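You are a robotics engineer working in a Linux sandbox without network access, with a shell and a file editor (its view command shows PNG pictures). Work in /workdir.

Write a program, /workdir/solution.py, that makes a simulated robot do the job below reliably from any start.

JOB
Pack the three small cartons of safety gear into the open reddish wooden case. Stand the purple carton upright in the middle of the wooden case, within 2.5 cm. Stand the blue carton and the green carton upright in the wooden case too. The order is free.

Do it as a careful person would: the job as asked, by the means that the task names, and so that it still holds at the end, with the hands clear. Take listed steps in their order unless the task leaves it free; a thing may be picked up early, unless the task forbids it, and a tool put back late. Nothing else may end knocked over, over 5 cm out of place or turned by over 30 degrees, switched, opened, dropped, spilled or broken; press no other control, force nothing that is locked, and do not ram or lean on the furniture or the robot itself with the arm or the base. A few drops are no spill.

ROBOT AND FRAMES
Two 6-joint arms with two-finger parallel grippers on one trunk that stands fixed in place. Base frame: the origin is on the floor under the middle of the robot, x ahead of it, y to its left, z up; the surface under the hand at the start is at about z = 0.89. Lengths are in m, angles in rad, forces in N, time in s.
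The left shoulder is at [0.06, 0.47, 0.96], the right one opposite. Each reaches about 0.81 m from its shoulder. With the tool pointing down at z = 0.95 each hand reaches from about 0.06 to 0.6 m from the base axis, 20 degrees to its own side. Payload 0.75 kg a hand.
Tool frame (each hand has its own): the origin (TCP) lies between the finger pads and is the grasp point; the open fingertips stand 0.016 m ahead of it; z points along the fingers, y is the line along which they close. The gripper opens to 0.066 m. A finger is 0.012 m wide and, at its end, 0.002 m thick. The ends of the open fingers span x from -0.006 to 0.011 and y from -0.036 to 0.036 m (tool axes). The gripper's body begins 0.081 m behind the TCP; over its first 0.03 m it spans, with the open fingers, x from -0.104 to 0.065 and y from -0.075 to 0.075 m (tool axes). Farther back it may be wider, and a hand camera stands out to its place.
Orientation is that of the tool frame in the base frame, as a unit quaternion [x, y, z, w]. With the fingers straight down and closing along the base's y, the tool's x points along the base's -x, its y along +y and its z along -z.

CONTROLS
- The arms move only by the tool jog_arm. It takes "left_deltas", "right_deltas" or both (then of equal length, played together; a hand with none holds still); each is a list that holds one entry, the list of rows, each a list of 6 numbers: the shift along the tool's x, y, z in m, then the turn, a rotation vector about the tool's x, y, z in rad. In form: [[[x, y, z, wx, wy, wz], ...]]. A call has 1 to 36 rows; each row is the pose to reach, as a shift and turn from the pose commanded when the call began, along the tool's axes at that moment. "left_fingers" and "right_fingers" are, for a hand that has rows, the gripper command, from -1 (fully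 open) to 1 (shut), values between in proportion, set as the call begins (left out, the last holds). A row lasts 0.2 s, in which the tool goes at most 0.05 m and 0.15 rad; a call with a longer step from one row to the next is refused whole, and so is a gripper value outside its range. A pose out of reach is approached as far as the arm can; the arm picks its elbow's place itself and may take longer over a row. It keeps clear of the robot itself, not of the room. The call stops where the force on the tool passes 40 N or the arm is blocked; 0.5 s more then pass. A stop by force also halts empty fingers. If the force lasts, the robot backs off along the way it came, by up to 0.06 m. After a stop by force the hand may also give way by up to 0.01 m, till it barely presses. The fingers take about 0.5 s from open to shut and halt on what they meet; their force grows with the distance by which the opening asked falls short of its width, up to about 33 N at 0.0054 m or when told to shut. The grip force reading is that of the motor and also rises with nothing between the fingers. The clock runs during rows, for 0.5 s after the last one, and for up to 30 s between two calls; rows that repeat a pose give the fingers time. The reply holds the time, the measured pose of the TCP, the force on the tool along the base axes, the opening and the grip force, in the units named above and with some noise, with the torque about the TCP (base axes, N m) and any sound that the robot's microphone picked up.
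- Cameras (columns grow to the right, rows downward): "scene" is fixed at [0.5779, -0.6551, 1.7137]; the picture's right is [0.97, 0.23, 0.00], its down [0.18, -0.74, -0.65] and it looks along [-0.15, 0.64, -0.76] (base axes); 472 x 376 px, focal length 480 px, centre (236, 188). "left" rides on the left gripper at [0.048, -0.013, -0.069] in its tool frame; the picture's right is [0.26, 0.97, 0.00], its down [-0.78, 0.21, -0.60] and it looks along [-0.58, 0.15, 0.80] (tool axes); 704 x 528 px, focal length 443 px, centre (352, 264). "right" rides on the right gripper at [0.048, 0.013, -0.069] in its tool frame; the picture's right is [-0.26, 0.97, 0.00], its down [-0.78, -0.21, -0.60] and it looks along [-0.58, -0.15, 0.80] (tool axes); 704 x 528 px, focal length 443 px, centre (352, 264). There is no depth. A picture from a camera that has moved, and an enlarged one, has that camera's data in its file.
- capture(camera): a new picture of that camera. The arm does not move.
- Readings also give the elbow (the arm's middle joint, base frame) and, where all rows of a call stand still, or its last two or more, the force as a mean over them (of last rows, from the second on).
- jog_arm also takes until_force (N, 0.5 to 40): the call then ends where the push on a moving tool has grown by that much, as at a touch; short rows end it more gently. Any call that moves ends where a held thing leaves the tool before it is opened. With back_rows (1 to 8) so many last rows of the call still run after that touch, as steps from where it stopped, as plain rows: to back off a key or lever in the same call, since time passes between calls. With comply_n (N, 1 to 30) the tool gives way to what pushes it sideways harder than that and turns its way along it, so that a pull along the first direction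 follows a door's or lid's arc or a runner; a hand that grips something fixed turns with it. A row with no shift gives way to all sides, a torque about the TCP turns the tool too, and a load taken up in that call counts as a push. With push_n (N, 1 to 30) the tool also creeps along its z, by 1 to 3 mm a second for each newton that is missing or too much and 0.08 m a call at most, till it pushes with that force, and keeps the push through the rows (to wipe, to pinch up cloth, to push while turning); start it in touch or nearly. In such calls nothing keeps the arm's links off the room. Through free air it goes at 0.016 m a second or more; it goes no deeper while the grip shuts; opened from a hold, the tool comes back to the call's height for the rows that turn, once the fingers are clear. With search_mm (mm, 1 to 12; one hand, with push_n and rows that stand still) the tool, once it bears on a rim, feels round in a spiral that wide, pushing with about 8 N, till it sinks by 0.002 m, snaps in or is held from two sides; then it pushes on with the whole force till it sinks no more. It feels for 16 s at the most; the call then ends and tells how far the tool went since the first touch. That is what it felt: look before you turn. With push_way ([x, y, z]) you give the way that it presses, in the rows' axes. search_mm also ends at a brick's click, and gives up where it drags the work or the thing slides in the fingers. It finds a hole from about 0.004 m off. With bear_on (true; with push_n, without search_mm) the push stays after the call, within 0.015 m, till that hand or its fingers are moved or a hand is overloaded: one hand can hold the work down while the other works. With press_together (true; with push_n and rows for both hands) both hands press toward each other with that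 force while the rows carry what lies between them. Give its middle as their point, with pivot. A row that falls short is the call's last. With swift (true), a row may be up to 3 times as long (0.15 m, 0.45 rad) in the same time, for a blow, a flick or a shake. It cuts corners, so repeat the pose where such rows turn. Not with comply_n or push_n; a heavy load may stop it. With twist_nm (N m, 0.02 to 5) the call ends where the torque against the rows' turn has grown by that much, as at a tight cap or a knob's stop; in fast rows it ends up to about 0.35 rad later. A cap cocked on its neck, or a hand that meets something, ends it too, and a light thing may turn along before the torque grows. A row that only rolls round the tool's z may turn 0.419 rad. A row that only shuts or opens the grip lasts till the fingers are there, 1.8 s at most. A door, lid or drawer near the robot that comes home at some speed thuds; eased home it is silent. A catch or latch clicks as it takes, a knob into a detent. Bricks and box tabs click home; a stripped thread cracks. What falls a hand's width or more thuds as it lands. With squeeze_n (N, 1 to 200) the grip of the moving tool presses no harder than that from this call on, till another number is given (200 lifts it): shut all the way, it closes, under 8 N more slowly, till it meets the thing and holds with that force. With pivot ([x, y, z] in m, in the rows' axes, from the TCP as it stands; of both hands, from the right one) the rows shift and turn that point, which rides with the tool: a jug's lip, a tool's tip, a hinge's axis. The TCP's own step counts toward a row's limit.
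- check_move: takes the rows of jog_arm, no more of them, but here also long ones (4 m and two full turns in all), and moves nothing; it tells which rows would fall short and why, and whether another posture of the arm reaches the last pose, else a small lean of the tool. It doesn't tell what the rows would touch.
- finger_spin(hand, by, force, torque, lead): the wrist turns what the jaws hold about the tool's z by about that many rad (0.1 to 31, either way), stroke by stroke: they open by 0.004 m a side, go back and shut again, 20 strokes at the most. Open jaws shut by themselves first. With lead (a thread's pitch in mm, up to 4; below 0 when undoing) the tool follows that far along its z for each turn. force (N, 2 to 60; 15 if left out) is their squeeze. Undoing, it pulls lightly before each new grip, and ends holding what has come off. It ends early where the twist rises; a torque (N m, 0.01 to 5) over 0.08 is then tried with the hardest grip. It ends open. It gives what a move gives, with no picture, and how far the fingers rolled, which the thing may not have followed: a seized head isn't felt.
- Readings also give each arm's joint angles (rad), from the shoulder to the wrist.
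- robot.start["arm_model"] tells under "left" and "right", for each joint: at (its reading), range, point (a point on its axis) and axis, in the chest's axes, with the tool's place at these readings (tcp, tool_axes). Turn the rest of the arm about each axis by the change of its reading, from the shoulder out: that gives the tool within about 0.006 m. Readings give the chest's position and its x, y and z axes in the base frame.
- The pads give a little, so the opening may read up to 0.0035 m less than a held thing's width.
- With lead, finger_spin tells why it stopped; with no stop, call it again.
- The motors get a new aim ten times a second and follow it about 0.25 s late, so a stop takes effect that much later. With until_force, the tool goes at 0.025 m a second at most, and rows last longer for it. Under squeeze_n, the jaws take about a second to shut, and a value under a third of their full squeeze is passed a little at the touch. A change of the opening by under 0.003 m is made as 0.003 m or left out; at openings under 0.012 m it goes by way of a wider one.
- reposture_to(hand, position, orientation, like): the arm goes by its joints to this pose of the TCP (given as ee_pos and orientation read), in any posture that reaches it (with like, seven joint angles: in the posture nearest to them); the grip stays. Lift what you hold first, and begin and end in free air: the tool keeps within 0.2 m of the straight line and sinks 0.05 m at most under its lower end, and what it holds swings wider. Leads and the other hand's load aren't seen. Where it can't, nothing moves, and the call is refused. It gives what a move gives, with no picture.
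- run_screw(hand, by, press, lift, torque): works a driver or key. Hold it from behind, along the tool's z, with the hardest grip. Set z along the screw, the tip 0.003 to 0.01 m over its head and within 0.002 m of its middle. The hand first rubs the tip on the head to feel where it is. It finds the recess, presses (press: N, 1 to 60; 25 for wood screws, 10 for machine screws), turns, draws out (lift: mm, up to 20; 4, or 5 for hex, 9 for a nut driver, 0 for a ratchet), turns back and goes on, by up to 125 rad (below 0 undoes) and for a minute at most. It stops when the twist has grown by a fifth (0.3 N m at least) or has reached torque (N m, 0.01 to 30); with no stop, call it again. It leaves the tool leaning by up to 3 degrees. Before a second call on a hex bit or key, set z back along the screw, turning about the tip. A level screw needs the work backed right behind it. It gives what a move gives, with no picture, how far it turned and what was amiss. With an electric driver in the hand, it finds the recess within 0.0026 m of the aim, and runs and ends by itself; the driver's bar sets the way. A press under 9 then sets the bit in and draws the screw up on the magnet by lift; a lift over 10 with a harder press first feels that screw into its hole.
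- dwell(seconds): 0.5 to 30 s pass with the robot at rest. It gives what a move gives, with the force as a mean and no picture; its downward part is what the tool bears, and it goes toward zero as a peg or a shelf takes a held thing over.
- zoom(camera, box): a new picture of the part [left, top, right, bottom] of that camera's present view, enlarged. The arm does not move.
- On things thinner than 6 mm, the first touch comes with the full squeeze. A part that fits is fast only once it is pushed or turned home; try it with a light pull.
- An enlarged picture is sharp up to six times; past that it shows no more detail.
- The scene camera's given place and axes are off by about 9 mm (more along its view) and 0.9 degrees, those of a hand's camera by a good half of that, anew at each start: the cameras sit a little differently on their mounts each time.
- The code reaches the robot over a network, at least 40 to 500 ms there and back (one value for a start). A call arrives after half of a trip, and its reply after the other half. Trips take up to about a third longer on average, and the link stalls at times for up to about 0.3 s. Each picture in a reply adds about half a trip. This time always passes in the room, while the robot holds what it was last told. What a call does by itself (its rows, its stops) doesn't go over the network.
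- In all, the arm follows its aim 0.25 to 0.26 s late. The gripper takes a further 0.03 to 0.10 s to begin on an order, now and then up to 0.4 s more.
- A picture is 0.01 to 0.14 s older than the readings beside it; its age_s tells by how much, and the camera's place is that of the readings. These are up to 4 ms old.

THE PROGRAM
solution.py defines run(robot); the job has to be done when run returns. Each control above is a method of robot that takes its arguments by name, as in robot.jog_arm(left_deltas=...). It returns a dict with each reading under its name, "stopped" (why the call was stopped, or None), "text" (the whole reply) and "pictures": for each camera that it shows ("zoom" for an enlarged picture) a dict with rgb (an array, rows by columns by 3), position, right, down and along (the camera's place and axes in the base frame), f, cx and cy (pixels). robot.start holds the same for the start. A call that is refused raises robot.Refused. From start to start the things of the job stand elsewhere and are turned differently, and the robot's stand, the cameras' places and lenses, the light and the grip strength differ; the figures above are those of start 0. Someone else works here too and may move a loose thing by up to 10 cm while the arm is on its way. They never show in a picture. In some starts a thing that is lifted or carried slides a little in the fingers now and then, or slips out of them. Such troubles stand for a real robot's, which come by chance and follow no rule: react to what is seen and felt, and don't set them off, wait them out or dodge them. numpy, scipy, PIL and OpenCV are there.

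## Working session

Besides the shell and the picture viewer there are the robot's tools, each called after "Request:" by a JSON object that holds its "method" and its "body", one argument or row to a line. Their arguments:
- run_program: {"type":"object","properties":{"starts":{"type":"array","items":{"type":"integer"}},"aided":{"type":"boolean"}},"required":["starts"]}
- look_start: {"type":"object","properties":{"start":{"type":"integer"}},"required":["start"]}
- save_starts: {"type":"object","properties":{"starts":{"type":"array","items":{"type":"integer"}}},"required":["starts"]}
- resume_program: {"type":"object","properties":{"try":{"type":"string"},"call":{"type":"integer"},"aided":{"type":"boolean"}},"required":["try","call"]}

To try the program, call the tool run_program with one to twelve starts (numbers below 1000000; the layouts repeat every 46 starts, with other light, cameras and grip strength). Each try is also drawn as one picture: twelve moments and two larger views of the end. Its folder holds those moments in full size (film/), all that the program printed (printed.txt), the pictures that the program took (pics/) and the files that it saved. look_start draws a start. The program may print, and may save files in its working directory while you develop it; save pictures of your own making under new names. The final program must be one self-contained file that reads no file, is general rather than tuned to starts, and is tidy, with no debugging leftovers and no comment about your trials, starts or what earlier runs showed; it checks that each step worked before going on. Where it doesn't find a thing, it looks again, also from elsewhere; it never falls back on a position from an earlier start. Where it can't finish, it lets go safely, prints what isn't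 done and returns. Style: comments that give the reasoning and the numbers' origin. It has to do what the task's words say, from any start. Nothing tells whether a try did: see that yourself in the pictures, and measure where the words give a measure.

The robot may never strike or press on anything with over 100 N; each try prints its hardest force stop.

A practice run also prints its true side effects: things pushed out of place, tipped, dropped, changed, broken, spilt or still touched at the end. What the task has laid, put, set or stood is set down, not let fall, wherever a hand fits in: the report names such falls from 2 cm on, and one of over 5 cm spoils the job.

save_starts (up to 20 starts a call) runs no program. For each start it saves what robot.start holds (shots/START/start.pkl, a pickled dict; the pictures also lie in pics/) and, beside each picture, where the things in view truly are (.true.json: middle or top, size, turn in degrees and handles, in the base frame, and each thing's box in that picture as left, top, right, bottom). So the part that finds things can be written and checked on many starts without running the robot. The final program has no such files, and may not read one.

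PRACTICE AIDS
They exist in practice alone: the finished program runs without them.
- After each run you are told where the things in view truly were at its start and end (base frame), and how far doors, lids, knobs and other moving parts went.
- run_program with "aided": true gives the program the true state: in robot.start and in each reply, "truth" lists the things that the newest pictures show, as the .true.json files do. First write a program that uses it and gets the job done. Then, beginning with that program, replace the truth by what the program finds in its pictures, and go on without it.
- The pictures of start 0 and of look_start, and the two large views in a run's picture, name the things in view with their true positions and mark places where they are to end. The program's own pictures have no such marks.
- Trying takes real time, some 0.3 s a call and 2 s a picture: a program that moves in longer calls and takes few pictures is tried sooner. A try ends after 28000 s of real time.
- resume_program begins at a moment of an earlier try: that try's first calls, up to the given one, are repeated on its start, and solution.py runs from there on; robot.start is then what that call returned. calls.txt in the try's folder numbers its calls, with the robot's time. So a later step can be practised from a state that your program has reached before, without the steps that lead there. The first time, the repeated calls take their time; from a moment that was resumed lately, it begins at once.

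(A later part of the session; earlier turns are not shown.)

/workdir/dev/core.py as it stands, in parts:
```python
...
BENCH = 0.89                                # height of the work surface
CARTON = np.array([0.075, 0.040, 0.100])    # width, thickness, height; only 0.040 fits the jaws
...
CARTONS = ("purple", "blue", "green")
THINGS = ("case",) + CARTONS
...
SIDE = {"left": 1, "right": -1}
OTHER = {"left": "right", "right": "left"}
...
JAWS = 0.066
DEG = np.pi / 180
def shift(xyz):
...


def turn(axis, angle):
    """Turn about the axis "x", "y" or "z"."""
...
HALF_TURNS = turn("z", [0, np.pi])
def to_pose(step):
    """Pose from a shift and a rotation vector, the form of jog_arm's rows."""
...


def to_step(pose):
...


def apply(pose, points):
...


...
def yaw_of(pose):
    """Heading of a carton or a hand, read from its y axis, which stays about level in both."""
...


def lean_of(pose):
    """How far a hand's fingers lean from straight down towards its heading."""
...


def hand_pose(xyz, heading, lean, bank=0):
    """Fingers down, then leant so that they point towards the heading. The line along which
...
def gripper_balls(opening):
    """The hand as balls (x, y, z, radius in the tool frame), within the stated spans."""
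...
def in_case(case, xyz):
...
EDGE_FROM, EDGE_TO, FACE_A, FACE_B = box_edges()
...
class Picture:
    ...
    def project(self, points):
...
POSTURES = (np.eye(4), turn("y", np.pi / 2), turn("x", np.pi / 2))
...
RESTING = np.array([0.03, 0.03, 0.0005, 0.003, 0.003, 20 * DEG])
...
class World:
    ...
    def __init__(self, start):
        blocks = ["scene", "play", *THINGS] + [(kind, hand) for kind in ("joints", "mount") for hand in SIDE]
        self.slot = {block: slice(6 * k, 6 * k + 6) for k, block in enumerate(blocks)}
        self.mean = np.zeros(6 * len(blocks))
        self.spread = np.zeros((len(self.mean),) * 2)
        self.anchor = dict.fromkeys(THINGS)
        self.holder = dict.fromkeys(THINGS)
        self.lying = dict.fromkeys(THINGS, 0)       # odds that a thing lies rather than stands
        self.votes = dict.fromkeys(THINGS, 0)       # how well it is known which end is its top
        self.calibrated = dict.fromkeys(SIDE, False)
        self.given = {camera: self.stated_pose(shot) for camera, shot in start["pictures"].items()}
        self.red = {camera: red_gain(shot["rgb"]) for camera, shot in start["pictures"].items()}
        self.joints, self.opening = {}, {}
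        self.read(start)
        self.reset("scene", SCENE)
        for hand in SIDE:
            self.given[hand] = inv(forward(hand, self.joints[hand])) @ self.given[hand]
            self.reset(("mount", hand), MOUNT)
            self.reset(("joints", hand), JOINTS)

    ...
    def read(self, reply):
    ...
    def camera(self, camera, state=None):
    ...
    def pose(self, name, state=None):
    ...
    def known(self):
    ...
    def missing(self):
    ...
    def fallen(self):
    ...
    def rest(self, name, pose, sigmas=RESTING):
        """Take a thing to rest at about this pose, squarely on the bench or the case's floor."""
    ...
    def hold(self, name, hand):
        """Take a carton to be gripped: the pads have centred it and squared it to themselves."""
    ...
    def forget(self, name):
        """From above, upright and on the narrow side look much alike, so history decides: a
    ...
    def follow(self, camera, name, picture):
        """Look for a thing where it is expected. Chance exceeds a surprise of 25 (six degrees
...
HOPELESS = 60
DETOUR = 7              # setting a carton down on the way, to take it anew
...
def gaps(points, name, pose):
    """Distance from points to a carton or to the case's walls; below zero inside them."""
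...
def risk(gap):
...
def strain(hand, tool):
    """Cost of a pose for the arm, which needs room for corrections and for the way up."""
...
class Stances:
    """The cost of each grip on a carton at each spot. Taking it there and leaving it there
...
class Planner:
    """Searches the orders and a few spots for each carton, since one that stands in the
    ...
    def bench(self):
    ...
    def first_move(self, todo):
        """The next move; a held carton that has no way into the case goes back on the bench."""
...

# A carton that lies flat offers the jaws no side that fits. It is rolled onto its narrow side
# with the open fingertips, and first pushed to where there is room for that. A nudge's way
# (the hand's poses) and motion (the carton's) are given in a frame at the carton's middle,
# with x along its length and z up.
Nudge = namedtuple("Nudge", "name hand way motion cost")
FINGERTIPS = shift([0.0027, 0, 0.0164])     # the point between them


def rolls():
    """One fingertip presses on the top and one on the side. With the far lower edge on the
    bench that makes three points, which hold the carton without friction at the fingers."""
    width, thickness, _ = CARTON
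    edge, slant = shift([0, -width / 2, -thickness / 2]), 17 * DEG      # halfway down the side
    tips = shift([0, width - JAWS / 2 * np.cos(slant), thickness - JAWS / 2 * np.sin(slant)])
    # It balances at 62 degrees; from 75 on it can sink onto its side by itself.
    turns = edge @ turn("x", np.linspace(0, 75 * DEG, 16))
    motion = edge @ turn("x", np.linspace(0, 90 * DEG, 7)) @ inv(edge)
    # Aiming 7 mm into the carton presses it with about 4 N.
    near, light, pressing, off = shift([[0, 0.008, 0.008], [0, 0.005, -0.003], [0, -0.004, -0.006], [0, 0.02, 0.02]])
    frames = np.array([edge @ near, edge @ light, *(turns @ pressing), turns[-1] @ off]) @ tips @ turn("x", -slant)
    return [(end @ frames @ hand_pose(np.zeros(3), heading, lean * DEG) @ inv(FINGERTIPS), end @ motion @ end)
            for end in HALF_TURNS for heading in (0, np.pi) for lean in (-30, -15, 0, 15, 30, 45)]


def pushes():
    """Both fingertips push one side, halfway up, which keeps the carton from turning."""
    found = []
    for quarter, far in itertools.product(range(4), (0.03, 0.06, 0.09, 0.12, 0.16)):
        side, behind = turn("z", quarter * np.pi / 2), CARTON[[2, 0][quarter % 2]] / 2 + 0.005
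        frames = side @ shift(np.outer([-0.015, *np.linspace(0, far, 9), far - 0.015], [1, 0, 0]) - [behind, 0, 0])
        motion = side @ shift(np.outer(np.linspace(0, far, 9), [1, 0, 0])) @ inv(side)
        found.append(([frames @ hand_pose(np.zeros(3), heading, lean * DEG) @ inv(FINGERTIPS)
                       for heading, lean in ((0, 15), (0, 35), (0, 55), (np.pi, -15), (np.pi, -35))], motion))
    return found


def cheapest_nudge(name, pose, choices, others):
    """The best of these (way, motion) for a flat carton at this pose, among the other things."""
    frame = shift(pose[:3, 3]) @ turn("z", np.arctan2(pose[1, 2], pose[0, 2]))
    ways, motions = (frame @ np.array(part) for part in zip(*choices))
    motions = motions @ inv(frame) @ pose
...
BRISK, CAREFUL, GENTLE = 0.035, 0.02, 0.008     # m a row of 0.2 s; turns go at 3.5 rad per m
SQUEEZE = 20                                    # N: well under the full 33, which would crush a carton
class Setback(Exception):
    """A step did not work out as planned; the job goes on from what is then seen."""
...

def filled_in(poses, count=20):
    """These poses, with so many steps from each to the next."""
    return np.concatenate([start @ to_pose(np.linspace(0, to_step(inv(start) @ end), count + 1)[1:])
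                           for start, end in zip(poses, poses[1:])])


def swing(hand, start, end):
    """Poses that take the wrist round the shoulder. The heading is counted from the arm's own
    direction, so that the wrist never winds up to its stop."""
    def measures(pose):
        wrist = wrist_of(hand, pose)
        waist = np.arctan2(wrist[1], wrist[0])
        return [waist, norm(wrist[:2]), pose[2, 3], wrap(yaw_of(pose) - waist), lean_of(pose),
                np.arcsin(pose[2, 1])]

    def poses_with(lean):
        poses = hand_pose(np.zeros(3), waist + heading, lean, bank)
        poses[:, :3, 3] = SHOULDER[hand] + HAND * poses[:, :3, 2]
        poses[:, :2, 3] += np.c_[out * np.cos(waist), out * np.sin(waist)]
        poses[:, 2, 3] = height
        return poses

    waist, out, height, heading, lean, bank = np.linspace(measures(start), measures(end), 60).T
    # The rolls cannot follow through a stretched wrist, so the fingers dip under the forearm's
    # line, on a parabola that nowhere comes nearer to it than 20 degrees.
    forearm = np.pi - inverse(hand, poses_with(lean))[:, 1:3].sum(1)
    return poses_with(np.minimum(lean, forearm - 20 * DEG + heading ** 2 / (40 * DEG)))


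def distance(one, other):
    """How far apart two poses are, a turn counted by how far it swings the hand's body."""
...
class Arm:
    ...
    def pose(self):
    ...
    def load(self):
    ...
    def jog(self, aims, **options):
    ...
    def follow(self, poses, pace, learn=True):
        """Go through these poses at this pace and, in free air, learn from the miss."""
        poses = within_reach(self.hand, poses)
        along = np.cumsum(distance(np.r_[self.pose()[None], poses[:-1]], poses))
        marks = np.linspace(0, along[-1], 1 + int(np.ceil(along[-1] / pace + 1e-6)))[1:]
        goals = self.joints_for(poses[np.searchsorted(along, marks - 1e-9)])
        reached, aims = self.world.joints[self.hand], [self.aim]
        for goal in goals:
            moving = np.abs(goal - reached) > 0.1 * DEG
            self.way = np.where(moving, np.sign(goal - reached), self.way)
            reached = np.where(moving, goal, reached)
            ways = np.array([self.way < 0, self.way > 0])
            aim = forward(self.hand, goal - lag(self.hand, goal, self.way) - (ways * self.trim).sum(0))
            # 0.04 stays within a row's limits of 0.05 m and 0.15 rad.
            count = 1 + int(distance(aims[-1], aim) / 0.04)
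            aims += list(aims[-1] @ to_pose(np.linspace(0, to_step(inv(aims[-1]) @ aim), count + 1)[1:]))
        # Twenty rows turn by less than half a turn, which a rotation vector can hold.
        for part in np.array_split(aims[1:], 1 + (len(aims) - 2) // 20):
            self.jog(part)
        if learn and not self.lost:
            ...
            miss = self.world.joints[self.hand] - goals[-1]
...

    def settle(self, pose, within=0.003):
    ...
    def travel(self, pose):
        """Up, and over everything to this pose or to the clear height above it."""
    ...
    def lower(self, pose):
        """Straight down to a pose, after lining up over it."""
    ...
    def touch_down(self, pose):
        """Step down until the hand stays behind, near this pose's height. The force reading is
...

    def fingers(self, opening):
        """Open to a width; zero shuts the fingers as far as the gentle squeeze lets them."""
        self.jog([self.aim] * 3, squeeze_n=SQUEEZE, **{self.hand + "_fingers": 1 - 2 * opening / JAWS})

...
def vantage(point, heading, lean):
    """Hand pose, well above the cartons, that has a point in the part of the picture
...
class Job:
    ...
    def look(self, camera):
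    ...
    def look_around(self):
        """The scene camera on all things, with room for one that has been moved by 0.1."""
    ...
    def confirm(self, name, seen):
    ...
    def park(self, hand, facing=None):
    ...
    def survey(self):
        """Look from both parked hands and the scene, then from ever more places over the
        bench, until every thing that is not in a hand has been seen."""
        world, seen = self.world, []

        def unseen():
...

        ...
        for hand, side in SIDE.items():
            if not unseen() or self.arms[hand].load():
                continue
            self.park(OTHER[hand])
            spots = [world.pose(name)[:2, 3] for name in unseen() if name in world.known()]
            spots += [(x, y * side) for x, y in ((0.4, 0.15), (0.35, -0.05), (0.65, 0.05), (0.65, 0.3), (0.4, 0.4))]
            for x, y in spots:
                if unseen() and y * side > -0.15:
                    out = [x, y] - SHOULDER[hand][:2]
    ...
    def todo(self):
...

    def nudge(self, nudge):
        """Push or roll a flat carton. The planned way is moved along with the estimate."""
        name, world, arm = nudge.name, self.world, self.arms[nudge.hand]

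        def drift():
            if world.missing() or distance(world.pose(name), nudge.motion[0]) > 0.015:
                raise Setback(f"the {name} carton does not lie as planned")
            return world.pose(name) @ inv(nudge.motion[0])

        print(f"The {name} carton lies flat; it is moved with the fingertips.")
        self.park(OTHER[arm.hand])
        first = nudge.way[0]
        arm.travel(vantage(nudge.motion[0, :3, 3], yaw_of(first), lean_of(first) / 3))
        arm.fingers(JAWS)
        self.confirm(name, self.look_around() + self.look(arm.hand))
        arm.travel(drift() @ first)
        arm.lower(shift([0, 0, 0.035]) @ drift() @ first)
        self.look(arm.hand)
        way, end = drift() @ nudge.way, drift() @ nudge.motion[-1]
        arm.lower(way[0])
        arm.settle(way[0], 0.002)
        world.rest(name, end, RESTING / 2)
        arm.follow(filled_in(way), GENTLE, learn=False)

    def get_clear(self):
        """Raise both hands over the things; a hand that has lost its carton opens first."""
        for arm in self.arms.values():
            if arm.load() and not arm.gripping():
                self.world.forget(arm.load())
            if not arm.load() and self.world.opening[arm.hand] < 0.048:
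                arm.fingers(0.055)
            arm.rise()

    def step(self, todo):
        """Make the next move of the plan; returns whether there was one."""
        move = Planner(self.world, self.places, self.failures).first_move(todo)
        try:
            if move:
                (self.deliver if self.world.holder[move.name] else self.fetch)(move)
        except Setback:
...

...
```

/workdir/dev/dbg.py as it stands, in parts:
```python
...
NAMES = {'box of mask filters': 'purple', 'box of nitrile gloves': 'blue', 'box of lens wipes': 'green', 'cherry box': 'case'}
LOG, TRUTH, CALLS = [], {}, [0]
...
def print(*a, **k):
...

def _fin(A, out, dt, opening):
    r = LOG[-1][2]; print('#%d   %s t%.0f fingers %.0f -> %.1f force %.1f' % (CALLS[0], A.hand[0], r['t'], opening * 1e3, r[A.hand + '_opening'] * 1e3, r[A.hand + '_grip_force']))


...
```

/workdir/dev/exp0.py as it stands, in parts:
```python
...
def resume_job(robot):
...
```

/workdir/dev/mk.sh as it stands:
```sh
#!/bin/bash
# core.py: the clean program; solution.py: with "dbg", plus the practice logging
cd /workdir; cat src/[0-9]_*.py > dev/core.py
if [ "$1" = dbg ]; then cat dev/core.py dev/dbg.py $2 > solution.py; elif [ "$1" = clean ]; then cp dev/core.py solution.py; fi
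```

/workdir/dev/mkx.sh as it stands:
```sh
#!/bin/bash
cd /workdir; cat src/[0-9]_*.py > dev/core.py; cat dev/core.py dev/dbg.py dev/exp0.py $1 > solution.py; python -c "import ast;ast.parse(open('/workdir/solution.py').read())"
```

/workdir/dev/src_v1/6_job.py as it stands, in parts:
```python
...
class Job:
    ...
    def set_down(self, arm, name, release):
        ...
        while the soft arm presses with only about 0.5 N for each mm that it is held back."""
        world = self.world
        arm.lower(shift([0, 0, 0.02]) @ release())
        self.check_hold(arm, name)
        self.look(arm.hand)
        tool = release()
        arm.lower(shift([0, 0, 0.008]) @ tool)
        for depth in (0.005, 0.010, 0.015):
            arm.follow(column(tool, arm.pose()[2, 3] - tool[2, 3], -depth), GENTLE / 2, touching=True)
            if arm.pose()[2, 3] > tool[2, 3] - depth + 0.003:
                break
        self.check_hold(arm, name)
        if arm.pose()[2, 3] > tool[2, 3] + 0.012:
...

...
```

View /workdir/dev/a.png

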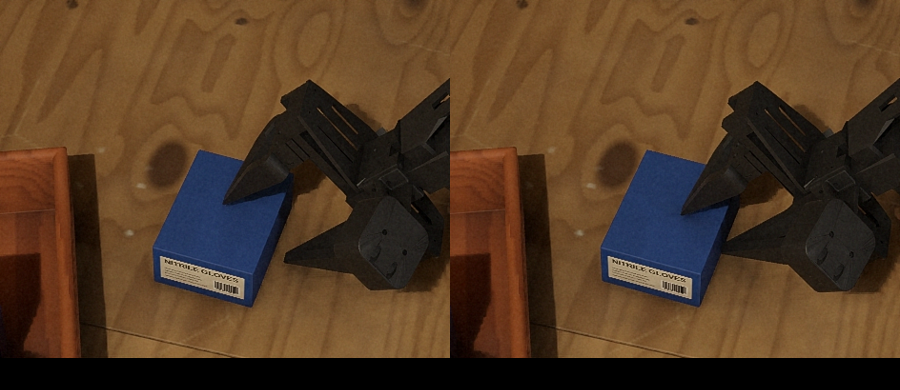

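```bash
cd /workdir; cat > dev/exp8.py <<'E'

def ZB(job, p):
    u = job.frame.project(apply(inv(job.world.camera('scene')), np.array([p])))[0]
    return [int(max(u[0] - 70, 0)), int(max(u[1] - 75, 0)), int(min(u[0] + 70, 472)), int(min(u[1] + 45, 376))]

def _run(robot):
    job = resume_job(robot); W = job.world; job.survey()
    name = next(n for n in CARTONS if abs(W.pose(n)[2, 2]) < .5); hand = 'right'; arm = job.arms[hand]
    for slant, press, squeeze, shut, slide in VARIANTS:
        slant *= DEG; P0 = W.pose(name); span = JAWS
        if abs(P0[2, 1]) < .5: break
        def frame():
            P = W.pose(name); a = P[:3, 2] * np.sign(P[1, 2]) * (1 if P0[0, 3] < .40 else -1)
            return shift(P[:3, 3]) @ turn('z', np.arctan2(a[1], a[0])) @ shift([0, -0.0375, -0.02])
        H = shift([0, 0.075 - span / 2 * np.cos(slant), 0.04 - span / 2 * np.sin(slant)]) @ turn('x', -slant) @ hand_pose(np.zeros(3), *((0, 10 * DEG) if P0[0, 3] < .40 else (np.pi, 10 * DEG))) @ inv(FINGERTIPS)
        def say(tag, goal):
            robot.zoom(camera='scene', box=ZB(job, P0[:3, 3])); x = next(x for x in LOG[-1][2]['truth'] if NAMES.get(x['name']) == name)
            miss = (inv(F) @ arm.pose() - inv(F) @ goal)[:3, 3] * 1e3
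            print(tag, 'open %.1f' % (W.opening[hand] * 1e3), 'miss', miss[1:], 'carton', apply(inv(F), np.array([x['centre']]))[0, 1:] * 1e3, 'yaw', x['yaw']); return norm(miss)
        at = lambda y, z: F @ shift([0, y / 1e3, z / 1e3]) @ H
        arm.travel(vantage(P0[:3, 3], yaw_of(frame() @ H), 0)); arm.fingers(JAWS); job.look_around(); job.look(hand)
        F = frame(); arm.travel(at(10, 5)); arm.lower(at(10, 35)); job.look(hand)
        F = frame(); arm.lower(at(10, 5)); arm.settle(at(10, 5), 0.002)
        arm.follow(filled_in([at(10, 5), at(-8, 5)]), GENTLE, learn=False); say('VARIANT %s pushed' % ((round(slant / DEG), press, squeeze, shut, slide),), at(-8, 5))
        arm.follow(filled_in([at(-8, 5), at(-8, -press)]), GENTLE, learn=False); say('pressed', at(-8, -press))
        arm.jog([arm.aim] * 4, squeeze_n=squeeze, right_fingers=1 - 2 * shut / JAWS); say('shut', at(-8, -press))
        way = lambda th: F @ shift([0, -0.008 - slide / 1e3 * min(th / 30, 1), -press / 1e3]) @ turn('x', th * DEG) @ H
        try:
            for a, b in ((0, 12), (12, 25), (25, 40), (40, 55), (55, 70), (70, 80)):
                arm.follow(np.array([way(th) for th in np.linspace(a, b, 30)]), GENTLE, learn=False)
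                if say('turn %d' % b, way(b)) > 11: break
        except Setback as e: print(e)
        arm.follow(shift(np.linspace([0, 0, 0], [0, 0, .04], 8)) @ arm.pose(), GENTLE, learn=False); arm.fingers(JAWS)
        W.forget(name); job.get_clear(); job.survey(); print('end', W.pose(name)[:3, 3], W.pose(name)[2, :3])

VARIANTS = [(17, 6, 2, 0.058, 6), (22, 6, 3, 0.056, 12), (14, 6, 1, 0.060, 12)]
E
bash dev/mkx.sh dev/exp8.py
```

```text
(no output)
```

Request:
{"method": "resume_program", "body": {
  "try": "015_start2",
  "call": 206,
  "aided": true
}}

```text
start 2: the program ran to its end; ended at 261 s after 41 calls; force stops 0; side effects: box nitrile gloves tipped; picture: runs/039_start2/film.png
truly, at the start (base frame, m): box of mask filters middle [0.353, 0.04, 0.94], turned 90.0 degrees; cherry box top [0.595, 0.016, 0.9], turned -159.0 degrees; box of nitrile gloves middle [0.484, -0.228, 0.94], turned -160.0 degrees; box of lens wipes middle [0.41, 0.06, 0.94], turned 90.0 degrees; cherry box middle [0.595, 0.016, 0.925], turned -159.0 degrees
truly, at the end (base frame, m): box of mask filters middle [0.582, 0.014, 0.95], turned 21.0 degrees; box of nitrile gloves middle [0.369, -0.139, 0.927], turned 177.0 degrees; box of lens wipes middle [0.539, 0.08, 0.95], turned 172.0 degrees; sanding blank middle [0.59, 0.51, 0.905], turned 70.0 degrees; wrench middle [0.389, -0.68, 0.893], turned 20.0 degrees
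#18 VARIANT (17, 6, 2, 0.058, 6) pushed open 66.0 miss [2.6 2.6] carton [22.4 19.9] yaw 176.0
#20 pressed open 66.0 miss [1.3 5.8] carton [21.4 19.9] yaw 176.0
#22 shut open 65.7 miss [1.3 5.5] carton [20.4 19.9] yaw 176.0
#24 turn 12 open 61.8 miss [3.1 6.7] carton [14.4 25.9] yaw 175.0
#26 turn 25 open 57.6 miss [3.9 8.6] carton [ 4.4 33.9] yaw 175.0
#28 turn 40 open 57.4 miss [3.4 9.3] carton [-5.7 38.9] yaw 175.0
#30 turn 55 open 57.8 miss [ 2.4 10.4] carton [-16.8  41.9] yaw 175.0
#32 turn 70 open 58.9 miss [1.3 9.3] carton [-26.8  41.9] yaw 175.0
#34 turn 80 open 58.9 miss [1.4 8.6] carton [-32.9  39.9] yaw 176.0
#41 end [ 0.4 -0.1  0.9] [-1. -0. -0.]
```

```bash
cd /workdir; python - <<'E'
def sub(p,a,b):
    s=open(p).read(); assert s.count(a)==1,(p,a,s.count(a)); open(p,'w').write(s.replace(a,b))
p='src/4_plan.py'
s=open(p).read(); s=s[:s.index('# A carton that lies flat offers')]
s+='''# A carton that lies flat offers the jaws no side that fits. It is rolled onto its narrow side
# with the fingertips, and first drawn to where there is room for that. A nudge's way is the
# hand's poses: near the carton, 5 mm over its top, pressing on it and moving it, and off it
# again. Its motion is the carton's poses. Both are first laid out in a frame at the carton's
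# middle, with x along its length and z up.
Nudge = namedtuple("Nudge", "name hand way motion openings cost")
FINGERTIPS = shift([0.0027, 0, 0.0164])     # the point between them
PRESS = 0.006       # aiming this far into a carton presses on it with about 3 N


def ways_along(frames, headings, leans):
    return np.array([frames @ hand_pose(np.zeros(3), heading * DEG, lean * DEG) @ inv(FINGERTIPS)
                     for heading in headings for lean in leans])


def roll(end):
    """One fingertip pushes against the carton's side, the other presses on its top. With the
    far lower edge on the bench that makes three points, which need little friction to hold."""
    width, thickness, _ = CARTON
    slant = 17 * DEG        # puts the lower fingertip halfway down the side
    tips = shift([0, width - JAWS / 2 * np.cos(slant), thickness - JAWS / 2 * np.sin(slant)]) @ turn("x", -slant)
    edge = end @ shift([0, -width / 2, -thickness / 2])
    # The carton balances at 62 degrees, and from 72 it sinks onto its side by itself. Towards
    # there the hand presses less and less, so that it could not pierce one that stayed flat.
    turning = (shift(np.linspace([0, -0.008, -PRESS], [0, -0.014, -0.001], 7))
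               @ turn("x", np.linspace(0, 72 * DEG, 7)))
    frames = np.array([shift([0, 0.01, 0.005]), shift([0, -0.008, 0.005]), *turning,
                       shift([0, -0.015, 0.02]) @ turning[-1]])
    motion = shift(np.linspace([0, 0, 0], [0, -0.012, 0], 7)) @ turn("x", np.linspace(0, 90 * DEG, 7))
    return (ways_along(edge @ frames @ tips, (0, 180), (-30, -15, 0, 15, 30, 45)),
            edge @ motion @ inv(edge), (JAWS, JAWS - 0.008))


def drag(by):
    """The fingertips press on the middle of the top, where they hold better than the bench."""
    path = np.linspace([0, 0, 0], [*by, 0], 7)
    frames = shift(np.r_[[[0, 0, 0.005]] * 2, path - [0, 0, PRESS], [[*by, 0.02]]] + [0, 0, CARTON[1] / 2])
    return ways_along(frames, range(0, 360, 45), (0, 25, 45)), shift(path), (0.02, 0.02)


def best_nudge(name, pose, others, ways, motion, openings):
    """The best arm and way for this motion of a flat carton, among the other things."""
    frame = shift(pose[:3, 3]) @ turn("z", np.arctan2(pose[1, 2], pose[0, 2]))
    ways, motion = frame @ ways, frame @ motion @ inv(frame) @ pose
    balls = gripper_balls(openings[0])
    body = apply(ways, balls[:, :3])
    corners = apply(motion, np.r_[EDGE_FROM, (EDGE_FROM + EDGE_TO) / 2] * CARTON)
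    ground = pose[2, 3] - CARTON[1] / 2
    # The fingertips work near the ground on purpose. The bench's edge is 0.2 ahead of the robot.
    costs = risk((body[..., 2] - balls[:, 3]).min((1, 2)) - ground + 0.005) + risk(motion[-1, 0, 3] - 0.26)
    for other, place in others.items():
        costs += risk((gaps(body, other, place) - balls[:, 3]).min((1, 2)))
        # The carton may already touch a thing: only the room that it loses counts.
        room = gaps(corners, other, place).min(-1)
        costs += risk(room[1:].min() + max(0.015 - room[0], 0))
    return min((Nudge(name, hand, way, motion, openings, cost) for hand in SIDE
                for way, cost in zip(ways, costs + strain(hand, ways).max(1))), key=lambda nudge: nudge.cost)


def plan_nudge(name, pose, others):
    """The roll, or else the drag after which the roll is safest."""
    rolls = [roll(end) for end in HALF_TURNS]

    def best_roll(pose):
        return min((best_nudge(name, pose, others, *choice) for choice in rolls), key=lambda nudge: nudge.cost)

    best = best_roll(pose)
    for far, angle in itertools.product((0.04, 0.08, 0.12, 0.16), np.arange(12) * 30 * DEG):
        trouble = DETOUR + far / 0.05
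        if trouble < best.cost:
            first = best_nudge(name, pose, others, *drag(far * np.array([np.cos(angle), np.sin(angle)])))
            if first.cost + trouble < best.cost:
                cost = first.cost + trouble + best_roll(first.motion[-1]).cost
                best = first._replace(cost=cost) if cost < best.cost else best
    return best
'''
open(p,'w').write(s)
p='src/6_job.py'
s=open(p).read(); a=s.index('    def nudge(self, nudge):'); b=s.index('    def get_clear(self):')
s=s[:a]+'''    def nudge(self, nudge):
        """Drag or roll a flat carton. The planned way goes along with the sharpening estimate."""
        name, world, arm = nudge.name, self.world, self.arms[nudge.hand]

        def drift():
            if world.missing() or distance(world.pose(name), nudge.motion[0]) > 0.015:
                raise Setback(f"the {name} carton does not lie as planned")
            return world.pose(name) @ inv(nudge.motion[0])

        print(f"The {name} carton lies flat; it is moved with the fingertips.")
        self.park(OTHER[arm.hand])
        first = nudge.way[0]
        arm.travel(vantage(nudge.motion[0, :3, 3], yaw_of(first), lean_of(first) / 3))
        arm.fingers(JAWS)
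        self.confirm(name, self.look_around() + self.look(arm.hand))
        arm.travel(drift() @ first)
        arm.lower(shift([0, 0, 0.03]) @ drift() @ first)
        self.look(arm.hand)
        way, end = drift() @ nudge.way, drift() @ nudge.motion[-1]
        arm.fingers(nudge.openings[0])
        arm.lower(way[0])
        arm.settle(way[0], 0.002)
        arm.follow(between(*way[:2]), GENTLE, learn=False)
        # The few N that it takes leave no room for an error in height, so the top is felt for.
        height = arm.touch_down(shift([0, 0, -0.005]) @ way[1])
        if abs(height) > 0.01:
            raise Setback(f"the fingertips do not meet the {name} carton where they should")
        way = shift([0, 0, height]) @ way
        arm.follow(way[2:3], GENTLE, learn=False)
        arm.fingers(nudge.openings[1], squeeze=2)       # just keeps the fingertips in touch
        world.rest(name, end, RESTING / 2)
        for start, pose in zip(way[2:], way[3:]):
            arm.follow(between(start, pose), GENTLE, learn=False)
            if distance(arm.pose(), pose) > PRESS + 0.007:
                raise Setback(f"the {name} carton does not go along with the fingertips")
        self.get_clear()
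        self.survey()

'''+s[b:]
open(p,'w').write(s)
sub(p,'''        move = Planner(self.world, self.places, self.failures).first_move(todo)
        try:
''','''        world = self.world
        move = Planner(world, self.places, self.failures).first_move(todo)
        for name in world.fallen():
            if abs(world.pose(name)[2, 1]) > 0.9 and not any(world.holder.values()):
                # Where there is little room for it, the other cartons are cleared away first.
                nudge = plan_nudge(name, world.pose(name), world.standing(but=name))
                if nudge.cost < (2 * DETOUR if move else HOPELESS):
                    self.nudge(nudge)
                    return True
        try:
''')
sub(p,'''(self.deliver if self.world.holder[move.name] else self.fetch)(move)''','''(self.deliver if world.holder[move.name] else self.fetch)(move)''')
sub(p,'''        bench, until every thing that is not in a hand has been seen."""
''','''        bench, until every thing that is not in a hand has been seen, and of a fallen carton
        also which end is its top."""
''')
sub(p,'''        for hand in SIDE:
            if not self.arms[hand].load():
                self.park(hand)
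        seen +=''','''        def wanted():
            return unseen() + [name for name in world.fallen() if not world.votes[name]]

        for hand in SIDE:
            if not self.arms[hand].load():
                self.park(hand)
        seen +=''')
sub(p,'''            if not unseen() or self.arms[hand].load():''','''            if not wanted() or self.arms[hand].load():''')
sub(p,'''for name in unseen() if name in world.known()]''','''for name in wanted() if name in world.known()]''')
sub(p,'''                if unseen() and y * side > -0.15:''','''                if wanted() and y * side > -0.15:''')
p='src/5_arm.py'
s=open(p).read(); a=s.index('def filled_in('); b=s.index('def swing(')
s=s[:a]+'''def between(start, end):
    """Poses in a straight line from one to another close by."""
    return start @ to_pose(np.linspace(0, to_step(inv(start) @ end), 20))


'''+s[b:]
open(p,'w').write(s)
sub(p,'''    def fingers(self, opening):''','''    def fingers(self, opening, squeeze=SQUEEZE):''')
sub(p,'''squeeze_n=SQUEEZE,''','''squeeze_n=squeeze,''')
sub(p,'''            aims += list(aims[-1] @ to_pose(np.linspace(0, to_step(inv(aims[-1]) @ aim), count + 1)[1:]))''','''            aims += list(between(aims[-1], aim, count)[1:])''')
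sub(p,'''def between(start, end):
    """Poses in a straight line from one to another close by."""
    return start @ to_pose(np.linspace(0, to_step(inv(start) @ end), 20))''','''def between(start, end, steps=20):
    """Poses in a straight line from one to another close by."""
    return start @ to_pose(np.linspace(0, to_step(inv(start) @ end), steps + 1))''')
sub('dev/dbg.py','def _fin(A, out, dt, opening):','def _fin(A, out, dt, opening, **k):')
E
bash dev/mk.sh; cat > dev/fall.py <<'E'
"""offline: a carton falls near where it stood; can it be righted and packed?"""
import sys,glob,json,time;sys.path.insert(0,'dev')
from core import *
NAMES = {'box of mask filters': 'purple', 'box of nitrile gloves': 'blue', 'box of lens wipes': 'green', 'cherry box': 'case'}
def layout(s):
    P={}
    for f in glob.glob(f'shots/{s}/pics/*.true.json')+glob.glob(f'shots/{s}/*.true.json'):
        j=json.load(open(f))
        for x in (j if isinstance(j,list) else j.get('things',j.get('truth'))):
            if x['name'] in NAMES and 'centre' in x: P[NAMES[x['name']]]=shift(x['centre'])@turn('z',x['yaw']*DEG)
    return P
class W:
    def __init__(s,P): s.P=P; s.holder=dict.fromkeys(THINGS)
    def standing(s,but=None): return {k:v for k,v in s.P.items() if k!=but}
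    def pose(s,n): return s.P[n]
def one(s,rng,flat):
    P=layout(s)
    if len(P)<4: return
    places={n:[] for n in CARTONS}; todo=list(CARTONS)
    for _ in range(rng.integers(3)):
        m=Planner(W(P),places,[]).first_move(todo); places[m.name].append(P[m.name][:2,3]); P[m.name]=m.target
        if in_case(P['case'],m.target[:3,3]): todo.remove(m.name)
    name=Planner(W(P),places,[]).first_move(todo).name; places[name].append(P[name][:2,3])
    while True:
        Q=shift([*(P[name][:2,3]+rng.normal(size=2)*.05),BENCH+(.02 if flat else .0375)])@turn('z',rng.uniform(0,6.3))@POSTURES[2 if flat else 1]
        pts=apply(Q,np.r_[EDGE_FROM,(EDGE_FROM+EDGE_TO)/2]*CARTON)
        if Q[0,3]>.25 and not in_case(P['case'],Q[:3,3]) and all(gaps(pts,o,p).min()>0 and (o=='case' or norm((p-Q)[:2,3])>.06) for o,p in P.items() if o!=name): break
    P[name]=Q; log=[]; t0=time.time(); gap=gaps(pts,'case',P['case']).min()
    for _ in range(9):
        if not todo: break
        m=Planner(W(P),places,[]).first_move(todo)
        if abs(P[name][2,1])>.9:
            n=plan_nudge(name,P[name],W(P).standing(name))
            if n.cost<(2*DETOUR if m else HOPELESS): P[name]=n.motion[-1]; log.append(('drag' if n.openings[0]<.03 else 'roll')+'%.0f'%n.cost); continue
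            if not m: log.append('NO%.0f'%min(n.cost,999))
        if not m: break
        if m.name==name and P[name][2,2]<.5: log.append('take%.0f'%Stances(m.source[None],[m.grip]).costs(W(P).standing(name))[0,0])
        if not in_case(P['case'],P[m.name][:3,3]): places[m.name].append(P[m.name][:2,3])
        P[m.name]=m.target; log.append(m.name[0])
        if in_case(P['case'],m.target[:3,3]): todo.remove(m.name)
    print(s,'OK ' if not todo else 'FAIL',name,Q[:2,3].round(2),'gap %.0f top %.0f'%(gap*1e3,np.arctan2(Q[1,2],Q[0,2])/DEG),' '.join(log),'' if not todo else P[name][:2,3].round(2),flush=True)
if __name__=='__main__':
    for s in range(46): one(s,np.random.default_rng(s+int(sys.argv[2])),sys.argv[1]=='flat')
E
ls shots | wc -l; ls shots/0 shots/0/pics | head -14 | tr '\n' ' '; export OMP_NUM_THREADS=1; (timeout 550 python dev/fall.py flat 0 > /tmp/f1.txt 2>&1 &  timeout 550 python dev/fall.py side 100 > /tmp/f2.txt 2>&1; wait); for f in /tmp/f1.txt /tmp/f2.txt; do echo $f $(grep -c OK $f) of $(wc -l < $f); grep -v OK $f; done; grep OK /tmp/f1.txt | head -12
```

```text
46
shots/0: pics start.pkl  shots/0/pics: 000_left.json 000_left.png 000_left.true.json 000_right.json 000_right.png 000_right.true.json 000_scene.json 000_scene.png 000_scene.true.json /tmp/f1.txt 20 of 21
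18 FAIL blue [0.74 0.03] gap 3 top 143 NO999 [0.74 0.03]
/tmp/f2.txt 18 of 23
0 FAIL green [0.46 0.04] gap 101 top 16  [0.46 0.04]
2 FAIL purple [0.38 0.  ] gap 62 top -38 b g [0.38 0.  ]
6 FAIL blue [ 0.49 -0.1 ] gap 45 top 50 g [ 0.49 -0.1 ]
13 FAIL blue [ 0.31 -0.26] gap 162 top -140 g p [ 0.31 -0.26]
20 FAIL purple [ 0.38 -0.01] gap 78 top -124 g b [ 0.38 -0.01]
0 OK  green [0.44 0.03] gap 89 top -84 roll1 take0 g 
1 OK  green [0.38 0.18] gap 109 top -108 roll0 b take1 g 
2 OK  green [0.38 0.04] gap 42 top -57 roll7 take0 g b 
3 OK  green [0.3  0.15] gap 71 top 83 drag10 roll1 take0 g 
4 OK  blue [ 0.29 -0.1 ] gap 131 top -61 roll1 g g take0 b 
5 OK  green [0.41 0.06] gap 58 top 13 drag10 roll1 take0 g g 
6 OK  blue [ 0.56 -0.26] gap 16 top 45 drag9 roll1 take4 b b g 
7 OK  green [0.31 0.09] gap 70 top -9 roll1 take6 g 
10 OK  green [0.31 0.22] gap 229 top -36 roll0 take2 g 
11 OK  green [0.36 0.17] gap 78 top -80 roll1 b p take1 g 
12 OK  blue [ 0.46 -0.4 ] gap 2 top 152 drag10 roll1 g take0 b 
13 OK  green [0.34 0.09] gap 1 top 132 drag14 roll1 take1 g 
```

```bash
cd /workdir; cat > dev/drop.py <<'E'


# ---- test only: the program itself lets one carton fall, to practise the recovery
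D = {'n': 0, 'rng': None}
_fetch0, _nudge0 = Job.fetch, Job.nudge


def _dfetch(self, move):
    _fetch0(self, move)
    if D['rng'] is None:
        D['rng'] = np.random.default_rng(int(self.robot.start['pictures']['scene']['rgb'].sum())); D['victim'] = D['rng'].integers(3)
    arm = self.arms[move.grip.hand]
    if not arm.load(): return
    D['n'] += 1
    if D['n'] == D['victim'] + 1:
        P = arm.pose(); a = D['rng'].choice([-1, 1]) * 28 * DEG; y = yaw_of(P)
        arm.follow(between(P, shift(P[:3, 3] - [0, 0, .02]) @ turn('z', y) @ turn('x', a) @ turn('z', -y) @ shift(-P[:3, 3]) @ P), CAREFUL)
        arm.fingers(JAWS); arm.jog([arm.aim] * 4)
        raise Setback('TEST DROP ' + move.name)


def _dnudge(self, n):
    print('NUDGE', 'drag' if n.openings[0] < .03 else 'roll', n.hand, 'cost %.1f lean %.0f' % (n.cost, lean_of(n.way[0]) / DEG), (n.motion[0][:2, 3] * 1e3).round(), (n.motion[-1] - n.motion[0])[:2, 3] * 1e3)
    _nudge0(self, n)
    print('after', (self.world.pose(n.name) - n.motion[-1])[:3, 3] * 1e3, 'votes %.1f' % self.world.votes[n.name])


Job.fetch, Job.nudge = _dfetch, _dnudge
E
bash dev/mk.sh dbg dev/drop.py
```

```text
(no output)
```

Request:
{"method": "run_program", "body": {
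  "starts": [1,4,7,10,13,16,19,22],
  "aided": true
}}

```text
start 1: the program ran to its end; ended at 241 s after 153 calls; force stops 0; side effects: none; picture: runs/040_start1/film.png
truly, at the start (base frame, m): box of mask filters middle [0.427, 0.184, 0.94], turned 90.0 degrees; cherry box top [0.635, 0.111, 0.9], turned 177.0 degrees; box of nitrile gloves middle [0.367, -0.168, 0.94], turned 94.0 degrees; box of lens wipes middle [0.339, 0.159, 0.94], turned 75.0 degrees; cherry box middle [0.635, 0.111, 0.925], turned 177.0 degrees
truly, at the end (base frame, m): box of mask filters middle [0.635, 0.109, 0.95], turned -64.0 degrees; box of nitrile gloves middle [0.599, 0.022, 0.95], turned 162.0 degrees; box of lens wipes middle [0.6, 0.192, 0.95], turned 177.0 degrees; wrench middle [0.389, -0.58, 0.893], turned 20.0 degrees
#27 Trying anew: TEST DROP purple
#153 All cartons are packed.

start 4: the program ran to its end; ended at 300 s after 213 calls; force stops 0; side effects: none; picture: runs/040_start4/film.png
truly, at the start (base frame, m): box of mask filters middle [0.383, -0.054, 0.94], turned 90.0 degrees; cherry box top [0.65, -0.099, 0.9], turned -59.0 degrees; box of nitrile gloves middle [0.3, -0.187, 0.94], turned -151.0 degrees; box of lens wipes middle [0.282, 0.162, 0.94], turned 168.0 degrees; cherry box middle [0.65, -0.099, 0.925], turned -59.0 degrees
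truly, at the end (base frame, m): box of mask filters middle [0.652, -0.1, 0.95], turned 30.0 degrees; cherry box top [0.65, -0.099, 0.9], turned -59.0 degrees; box of nitrile gloves middle [0.602, -0.176, 0.95], turned -119.0 degrees; box of lens wipes middle [0.569, -0.101, 0.95], turned -134.0 degrees; sanding blank middle [0.59, 0.552, 0.905], turned 70.0 degrees
#65 Trying anew: TEST DROP blue
#69 NUDGE roll right cost 5.9 lean 45 [ 333. -286.] [67.6 16.3]
#69 The blue carton lies flat; it is moved with the fingertips.
#97 after [-4.4  1.4 -0.1] votes 1.4
#213 All cartons are packed.

start 7: the program ran to its end; ended at 1714 s after 1088 calls; force stops 0; side effects: box lens wipes tipped; box lens wipes on the floor; box lens wipes was dropped, not set down; picture: runs/040_start7/film.png
truly, at the start (base frame, m): box of mask filters middle [0.361, -0.006, 0.94], turned 90.0 degrees; cherry box top [0.58, 0.019, 0.9], turned 95.0 degrees; box of nitrile gloves middle [0.297, -0.196, 0.94], turned 59.0 degrees; box of lens wipes middle [0.291, 0.099, 0.94], turned -8.0 degrees; cherry box middle [0.58, 0.019, 0.925], turned 95.0 degrees
truly, at the end (base frame, m): box of mask filters middle [0.581, 0.02, 0.95], turned 34.0 degrees; cherry box top [0.58, 0.019, 0.9], turned 95.0 degrees; box of nitrile gloves middle [0.504, -0.026, 0.95], turned 36.0 degrees; sanding blank middle [0.522, 0.52, 0.905], turned 70.0 degrees; hex bolt middle [0.397, 0.648, 0.898], turned 40.0 degrees
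#107 Trying anew: TEST DROP green
#136 Trying anew: not found: green
#164 Trying anew: not found: green
#192 Trying anew: not found: green
#220 Trying anew: not found: green
#248 Trying anew: not found: green
#276 Trying anew: not found: green
#304 Trying anew: not found: green
#332 Trying anew: not found: green
#360 Trying anew: not found: green
#388 Trying anew: not found: green
#416 Trying anew: not found: green
#444 Trying anew: not found: green
#472 Trying anew: not found: green
#500 Trying anew: not found: green
#528 Trying anew: not found: green
#556 Trying anew: not found: green
#584 Trying anew: not found: green
#612 Trying anew: not found: green
#640 Trying anew: not found: green
#668 Trying anew: not found: green
#696 Trying anew: not found: green
#724 Trying anew: not found: green
#752 Trying anew: not found: green
#780 Trying anew: not found: green
#808 Trying anew: not found: green
#836 Trying anew: not found: green
#864 Trying anew: not found: green
#892 Trying anew: not found: green
#920 Trying anew: not found: green
#948 Trying anew: not found: green
#976 Trying anew: not found: green
#1004 Trying anew: not found: green
#1032 Trying anew: not found: green
#1060 Trying anew: not found: green
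#1088 Trying anew: not found: green
#1088 Not done: green not packed.

start 10: the program ran to its end; ended at 215 s after 157 calls; force stops 0; side effects: none; picture: runs/040_start10/film.png
truly, at the start (base frame, m): box of mask filters middle [0.29, 0.074, 0.94], turned 90.0 degrees; cherry box top [0.704, 0.169, 0.9], turned -18.0 degrees; box of nitrile gloves middle [0.363, 0.016, 0.94], turned 49.0 degrees; box of lens wipes middle [0.349, 0.26, 0.94], turned -37.0 degrees; cherry box middle [0.704, 0.169, 0.925], turned -18.0 degrees
truly, at the end (base frame, m): box of mask filters middle [0.704, 0.167, 0.95], turned -32.0 degrees; box of nitrile gloves middle [0.687, 0.247, 0.95], turned 163.0 degrees; box of lens wipes middle [0.64, 0.104, 0.95], turned -33.0 degrees
#30 Trying anew: TEST DROP purple
#157 All cartons are packed.

start 13: the program ran to its end; ended at 1395 s after 1120 calls; force stops 0; side effects: box nitrile gloves tipped; box nitrile gloves is still touched; box nitrile gloves was dropped, not set down; picture: runs/040_start13/film.png
truly, at the start (base frame, m): box of mask filters middle [0.269, -0.14, 0.94], turned 90.0 degrees; cherry box top [0.476, 0.016, 0.9], turned -112.0 degrees; box of nitrile gloves middle [0.282, -0.254, 0.94], turned -74.0 degrees; box of lens wipes middle [0.27, 0.07, 0.94], turned 90.0 degrees; cherry box middle [0.476, 0.016, 0.925], turned -112.0 degrees
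truly, at the end (base frame, m): box of mask filters middle [0.266, -0.136, 0.94], turned 84.0 degrees; cherry box top [0.476, 0.016, 0.9], turned -112.0 degrees; box of nitrile gloves middle [0.199, -0.325, 0.877], turned -37.0 degrees; box of lens wipes middle [0.27, 0.07, 0.94], turned 90.0 degrees; sanding blank middle [0.45, 0.52, 0.905], turned 70.0 degrees; hex nut middle [0.579, 0.559, 0.899], turned -1.0 degrees
#27 Trying anew: TEST DROP blue
#56 Trying anew: not found: blue
#84 Trying anew: not found: blue
#112 Trying anew: not found: blue
#140 Trying anew: not found: blue
#168 Trying anew: not found: blue
#196 Trying anew: not found: blue
#224 Trying anew: not found: blue
#252 Trying anew: not found: blue
#280 Trying anew: not found: blue
#308 Trying anew: not found: blue
#336 Trying anew: not found: blue
#364 Trying anew: not found: blue
#392 Trying anew: not found: blue
#420 Trying anew: not found: blue
#448 Trying anew: not found: blue
#476 Trying anew: not found: blue
#504 Trying anew: not found: blue
#532 Trying anew: not found: blue
#560 Trying anew: not found: blue
#588 Trying anew: not found: blue
#616 Trying anew: not found: blue
#644 Trying anew: not found: blue
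#672 Trying anew: not found: blue
#700 Trying anew: not found: blue
#728 Trying anew: not found: blue
#756 Trying anew: not found: blue
#784 Trying anew: not found: blue
#812 Trying anew: not found: blue
#840 Trying anew: not found: blue
#868 Trying anew: not found: blue
#896 Trying anew: not found: blue
#924 Trying anew: not found: blue
#952 Trying anew: not found: blue
#980 Trying anew: not found: blue
#1008 Trying anew: not found: blue
#1036 Trying anew: not found: blue
#1064 Trying anew: not found: blue
#1092 Trying anew: not found: blue
#1120 Trying anew: not found: blue
#1120 Not done: purple, blue, green not packed.

start 16: the program ran to its end; ended at 313 s after 220 calls; force stops 0; side effects: none; picture: runs/040_start16/film.png
truly, at the start (base frame, m): box of mask filters middle [0.335, -0.063, 0.94], turned 90.0 degrees; cherry box top [0.671, -0.181, 0.9], turned 108.0 degrees; box of nitrile gloves middle [0.355, -0.26, 0.94], turned -24.0 degrees; box of lens wipes middle [0.481, 0.105, 0.94], turned -29.0 degrees; cherry box middle [0.671, -0.181, 0.925], turned 108.0 degrees
truly, at the end (base frame, m): box of mask filters middle [0.66, -0.184, 0.95], turned 33.0 degrees; cherry box top [0.671, -0.181, 0.9], turned 108.0 degrees; box of nitrile gloves middle [0.61, -0.249, 0.95], turned 3.0 degrees; box of lens wipes middle [0.58, -0.157, 0.95], turned -163.0 degrees; sanding blank middle [0.59, 0.465, 0.905], turned 70.0 degrees; wrench middle [0.389, -0.73, 0.893], turned 20.0 degrees
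#33 Trying anew: the way to the purple carton's spot is not as planned
#77 Trying anew: TEST DROP green
#81 NUDGE roll right cost 2.3 lean 30 [460.  -3.] [-65.5  23.3]
#81 The green carton lies flat; it is moved with the fingertips.
#103 Trying anew: the green carton does not go along with the fingertips
#109 NUDGE roll right cost 0.7 lean 30 [418.  12.] [-63.4  28.4]
#109 The green carton lies flat; it is moved with the fingertips.
#138 after [0.8 0.4 0.1] votes 4.2
#220 All cartons are packed.

start 19: the program ran to its end; ended at 326 s after 224 calls; force stops 0; side effects: none; picture: runs/040_start19/film.png
truly, at the start (base frame, m): box of mask filters middle [0.381, -0.097, 0.94], turned 90.0 degrees; cherry box top [0.694, -0.116, 0.9], turned -65.0 degrees; box of nitrile gloves middle [0.335, -0.211, 0.94], turned 143.0 degrees; box of lens wipes middle [0.451, 0.179, 0.94], turned 125.0 degrees
truly, at the end (base frame, m): box of mask filters middle [0.694, -0.115, 0.95], turned -155.0 degrees; cherry box top [0.694, -0.116, 0.9], turned -65.0 degrees; box of nitrile gloves middle [0.649, -0.185, 0.95], turned -170.0 degrees; box of lens wipes middle [0.604, -0.106, 0.95], turned 10.0 degrees
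#62 Trying anew: TEST DROP purple
#224 All cartons are packed.

start 22: the program ran to its end; ended at 195 s after 155 calls; force stops 0; side effects: none; picture: runs/040_start22/film.png
truly, at the start (base frame, m): box of mask filters middle [0.294, -0.063, 0.94], turned 90.0 degrees; cherry box top [0.577, -0.04, 0.9], turned 5.0 degrees; box of nitrile gloves middle [0.378, -0.109, 0.94], turned -136.0 degrees; box of lens wipes middle [0.414, 0.18, 0.94], turned 76.0 degrees; cherry box middle [0.577, -0.04, 0.925], turned 5.0 degrees
truly, at the end (base frame, m): box of mask filters middle [0.577, -0.04, 0.95], turned 126.0 degrees; cherry box top [0.577, -0.04, 0.9], turned 5.0 degrees; box of nitrile gloves middle [0.554, -0.12, 0.95], turned 169.0 degrees; box of lens wipes middle [0.53, 0.038, 0.95], turned -160.0 degrees; wrench middle [0.389, -0.73, 0.893], turned 20.0 degrees
#108 Trying anew: TEST DROP green
#155 All cartons are packed.
```

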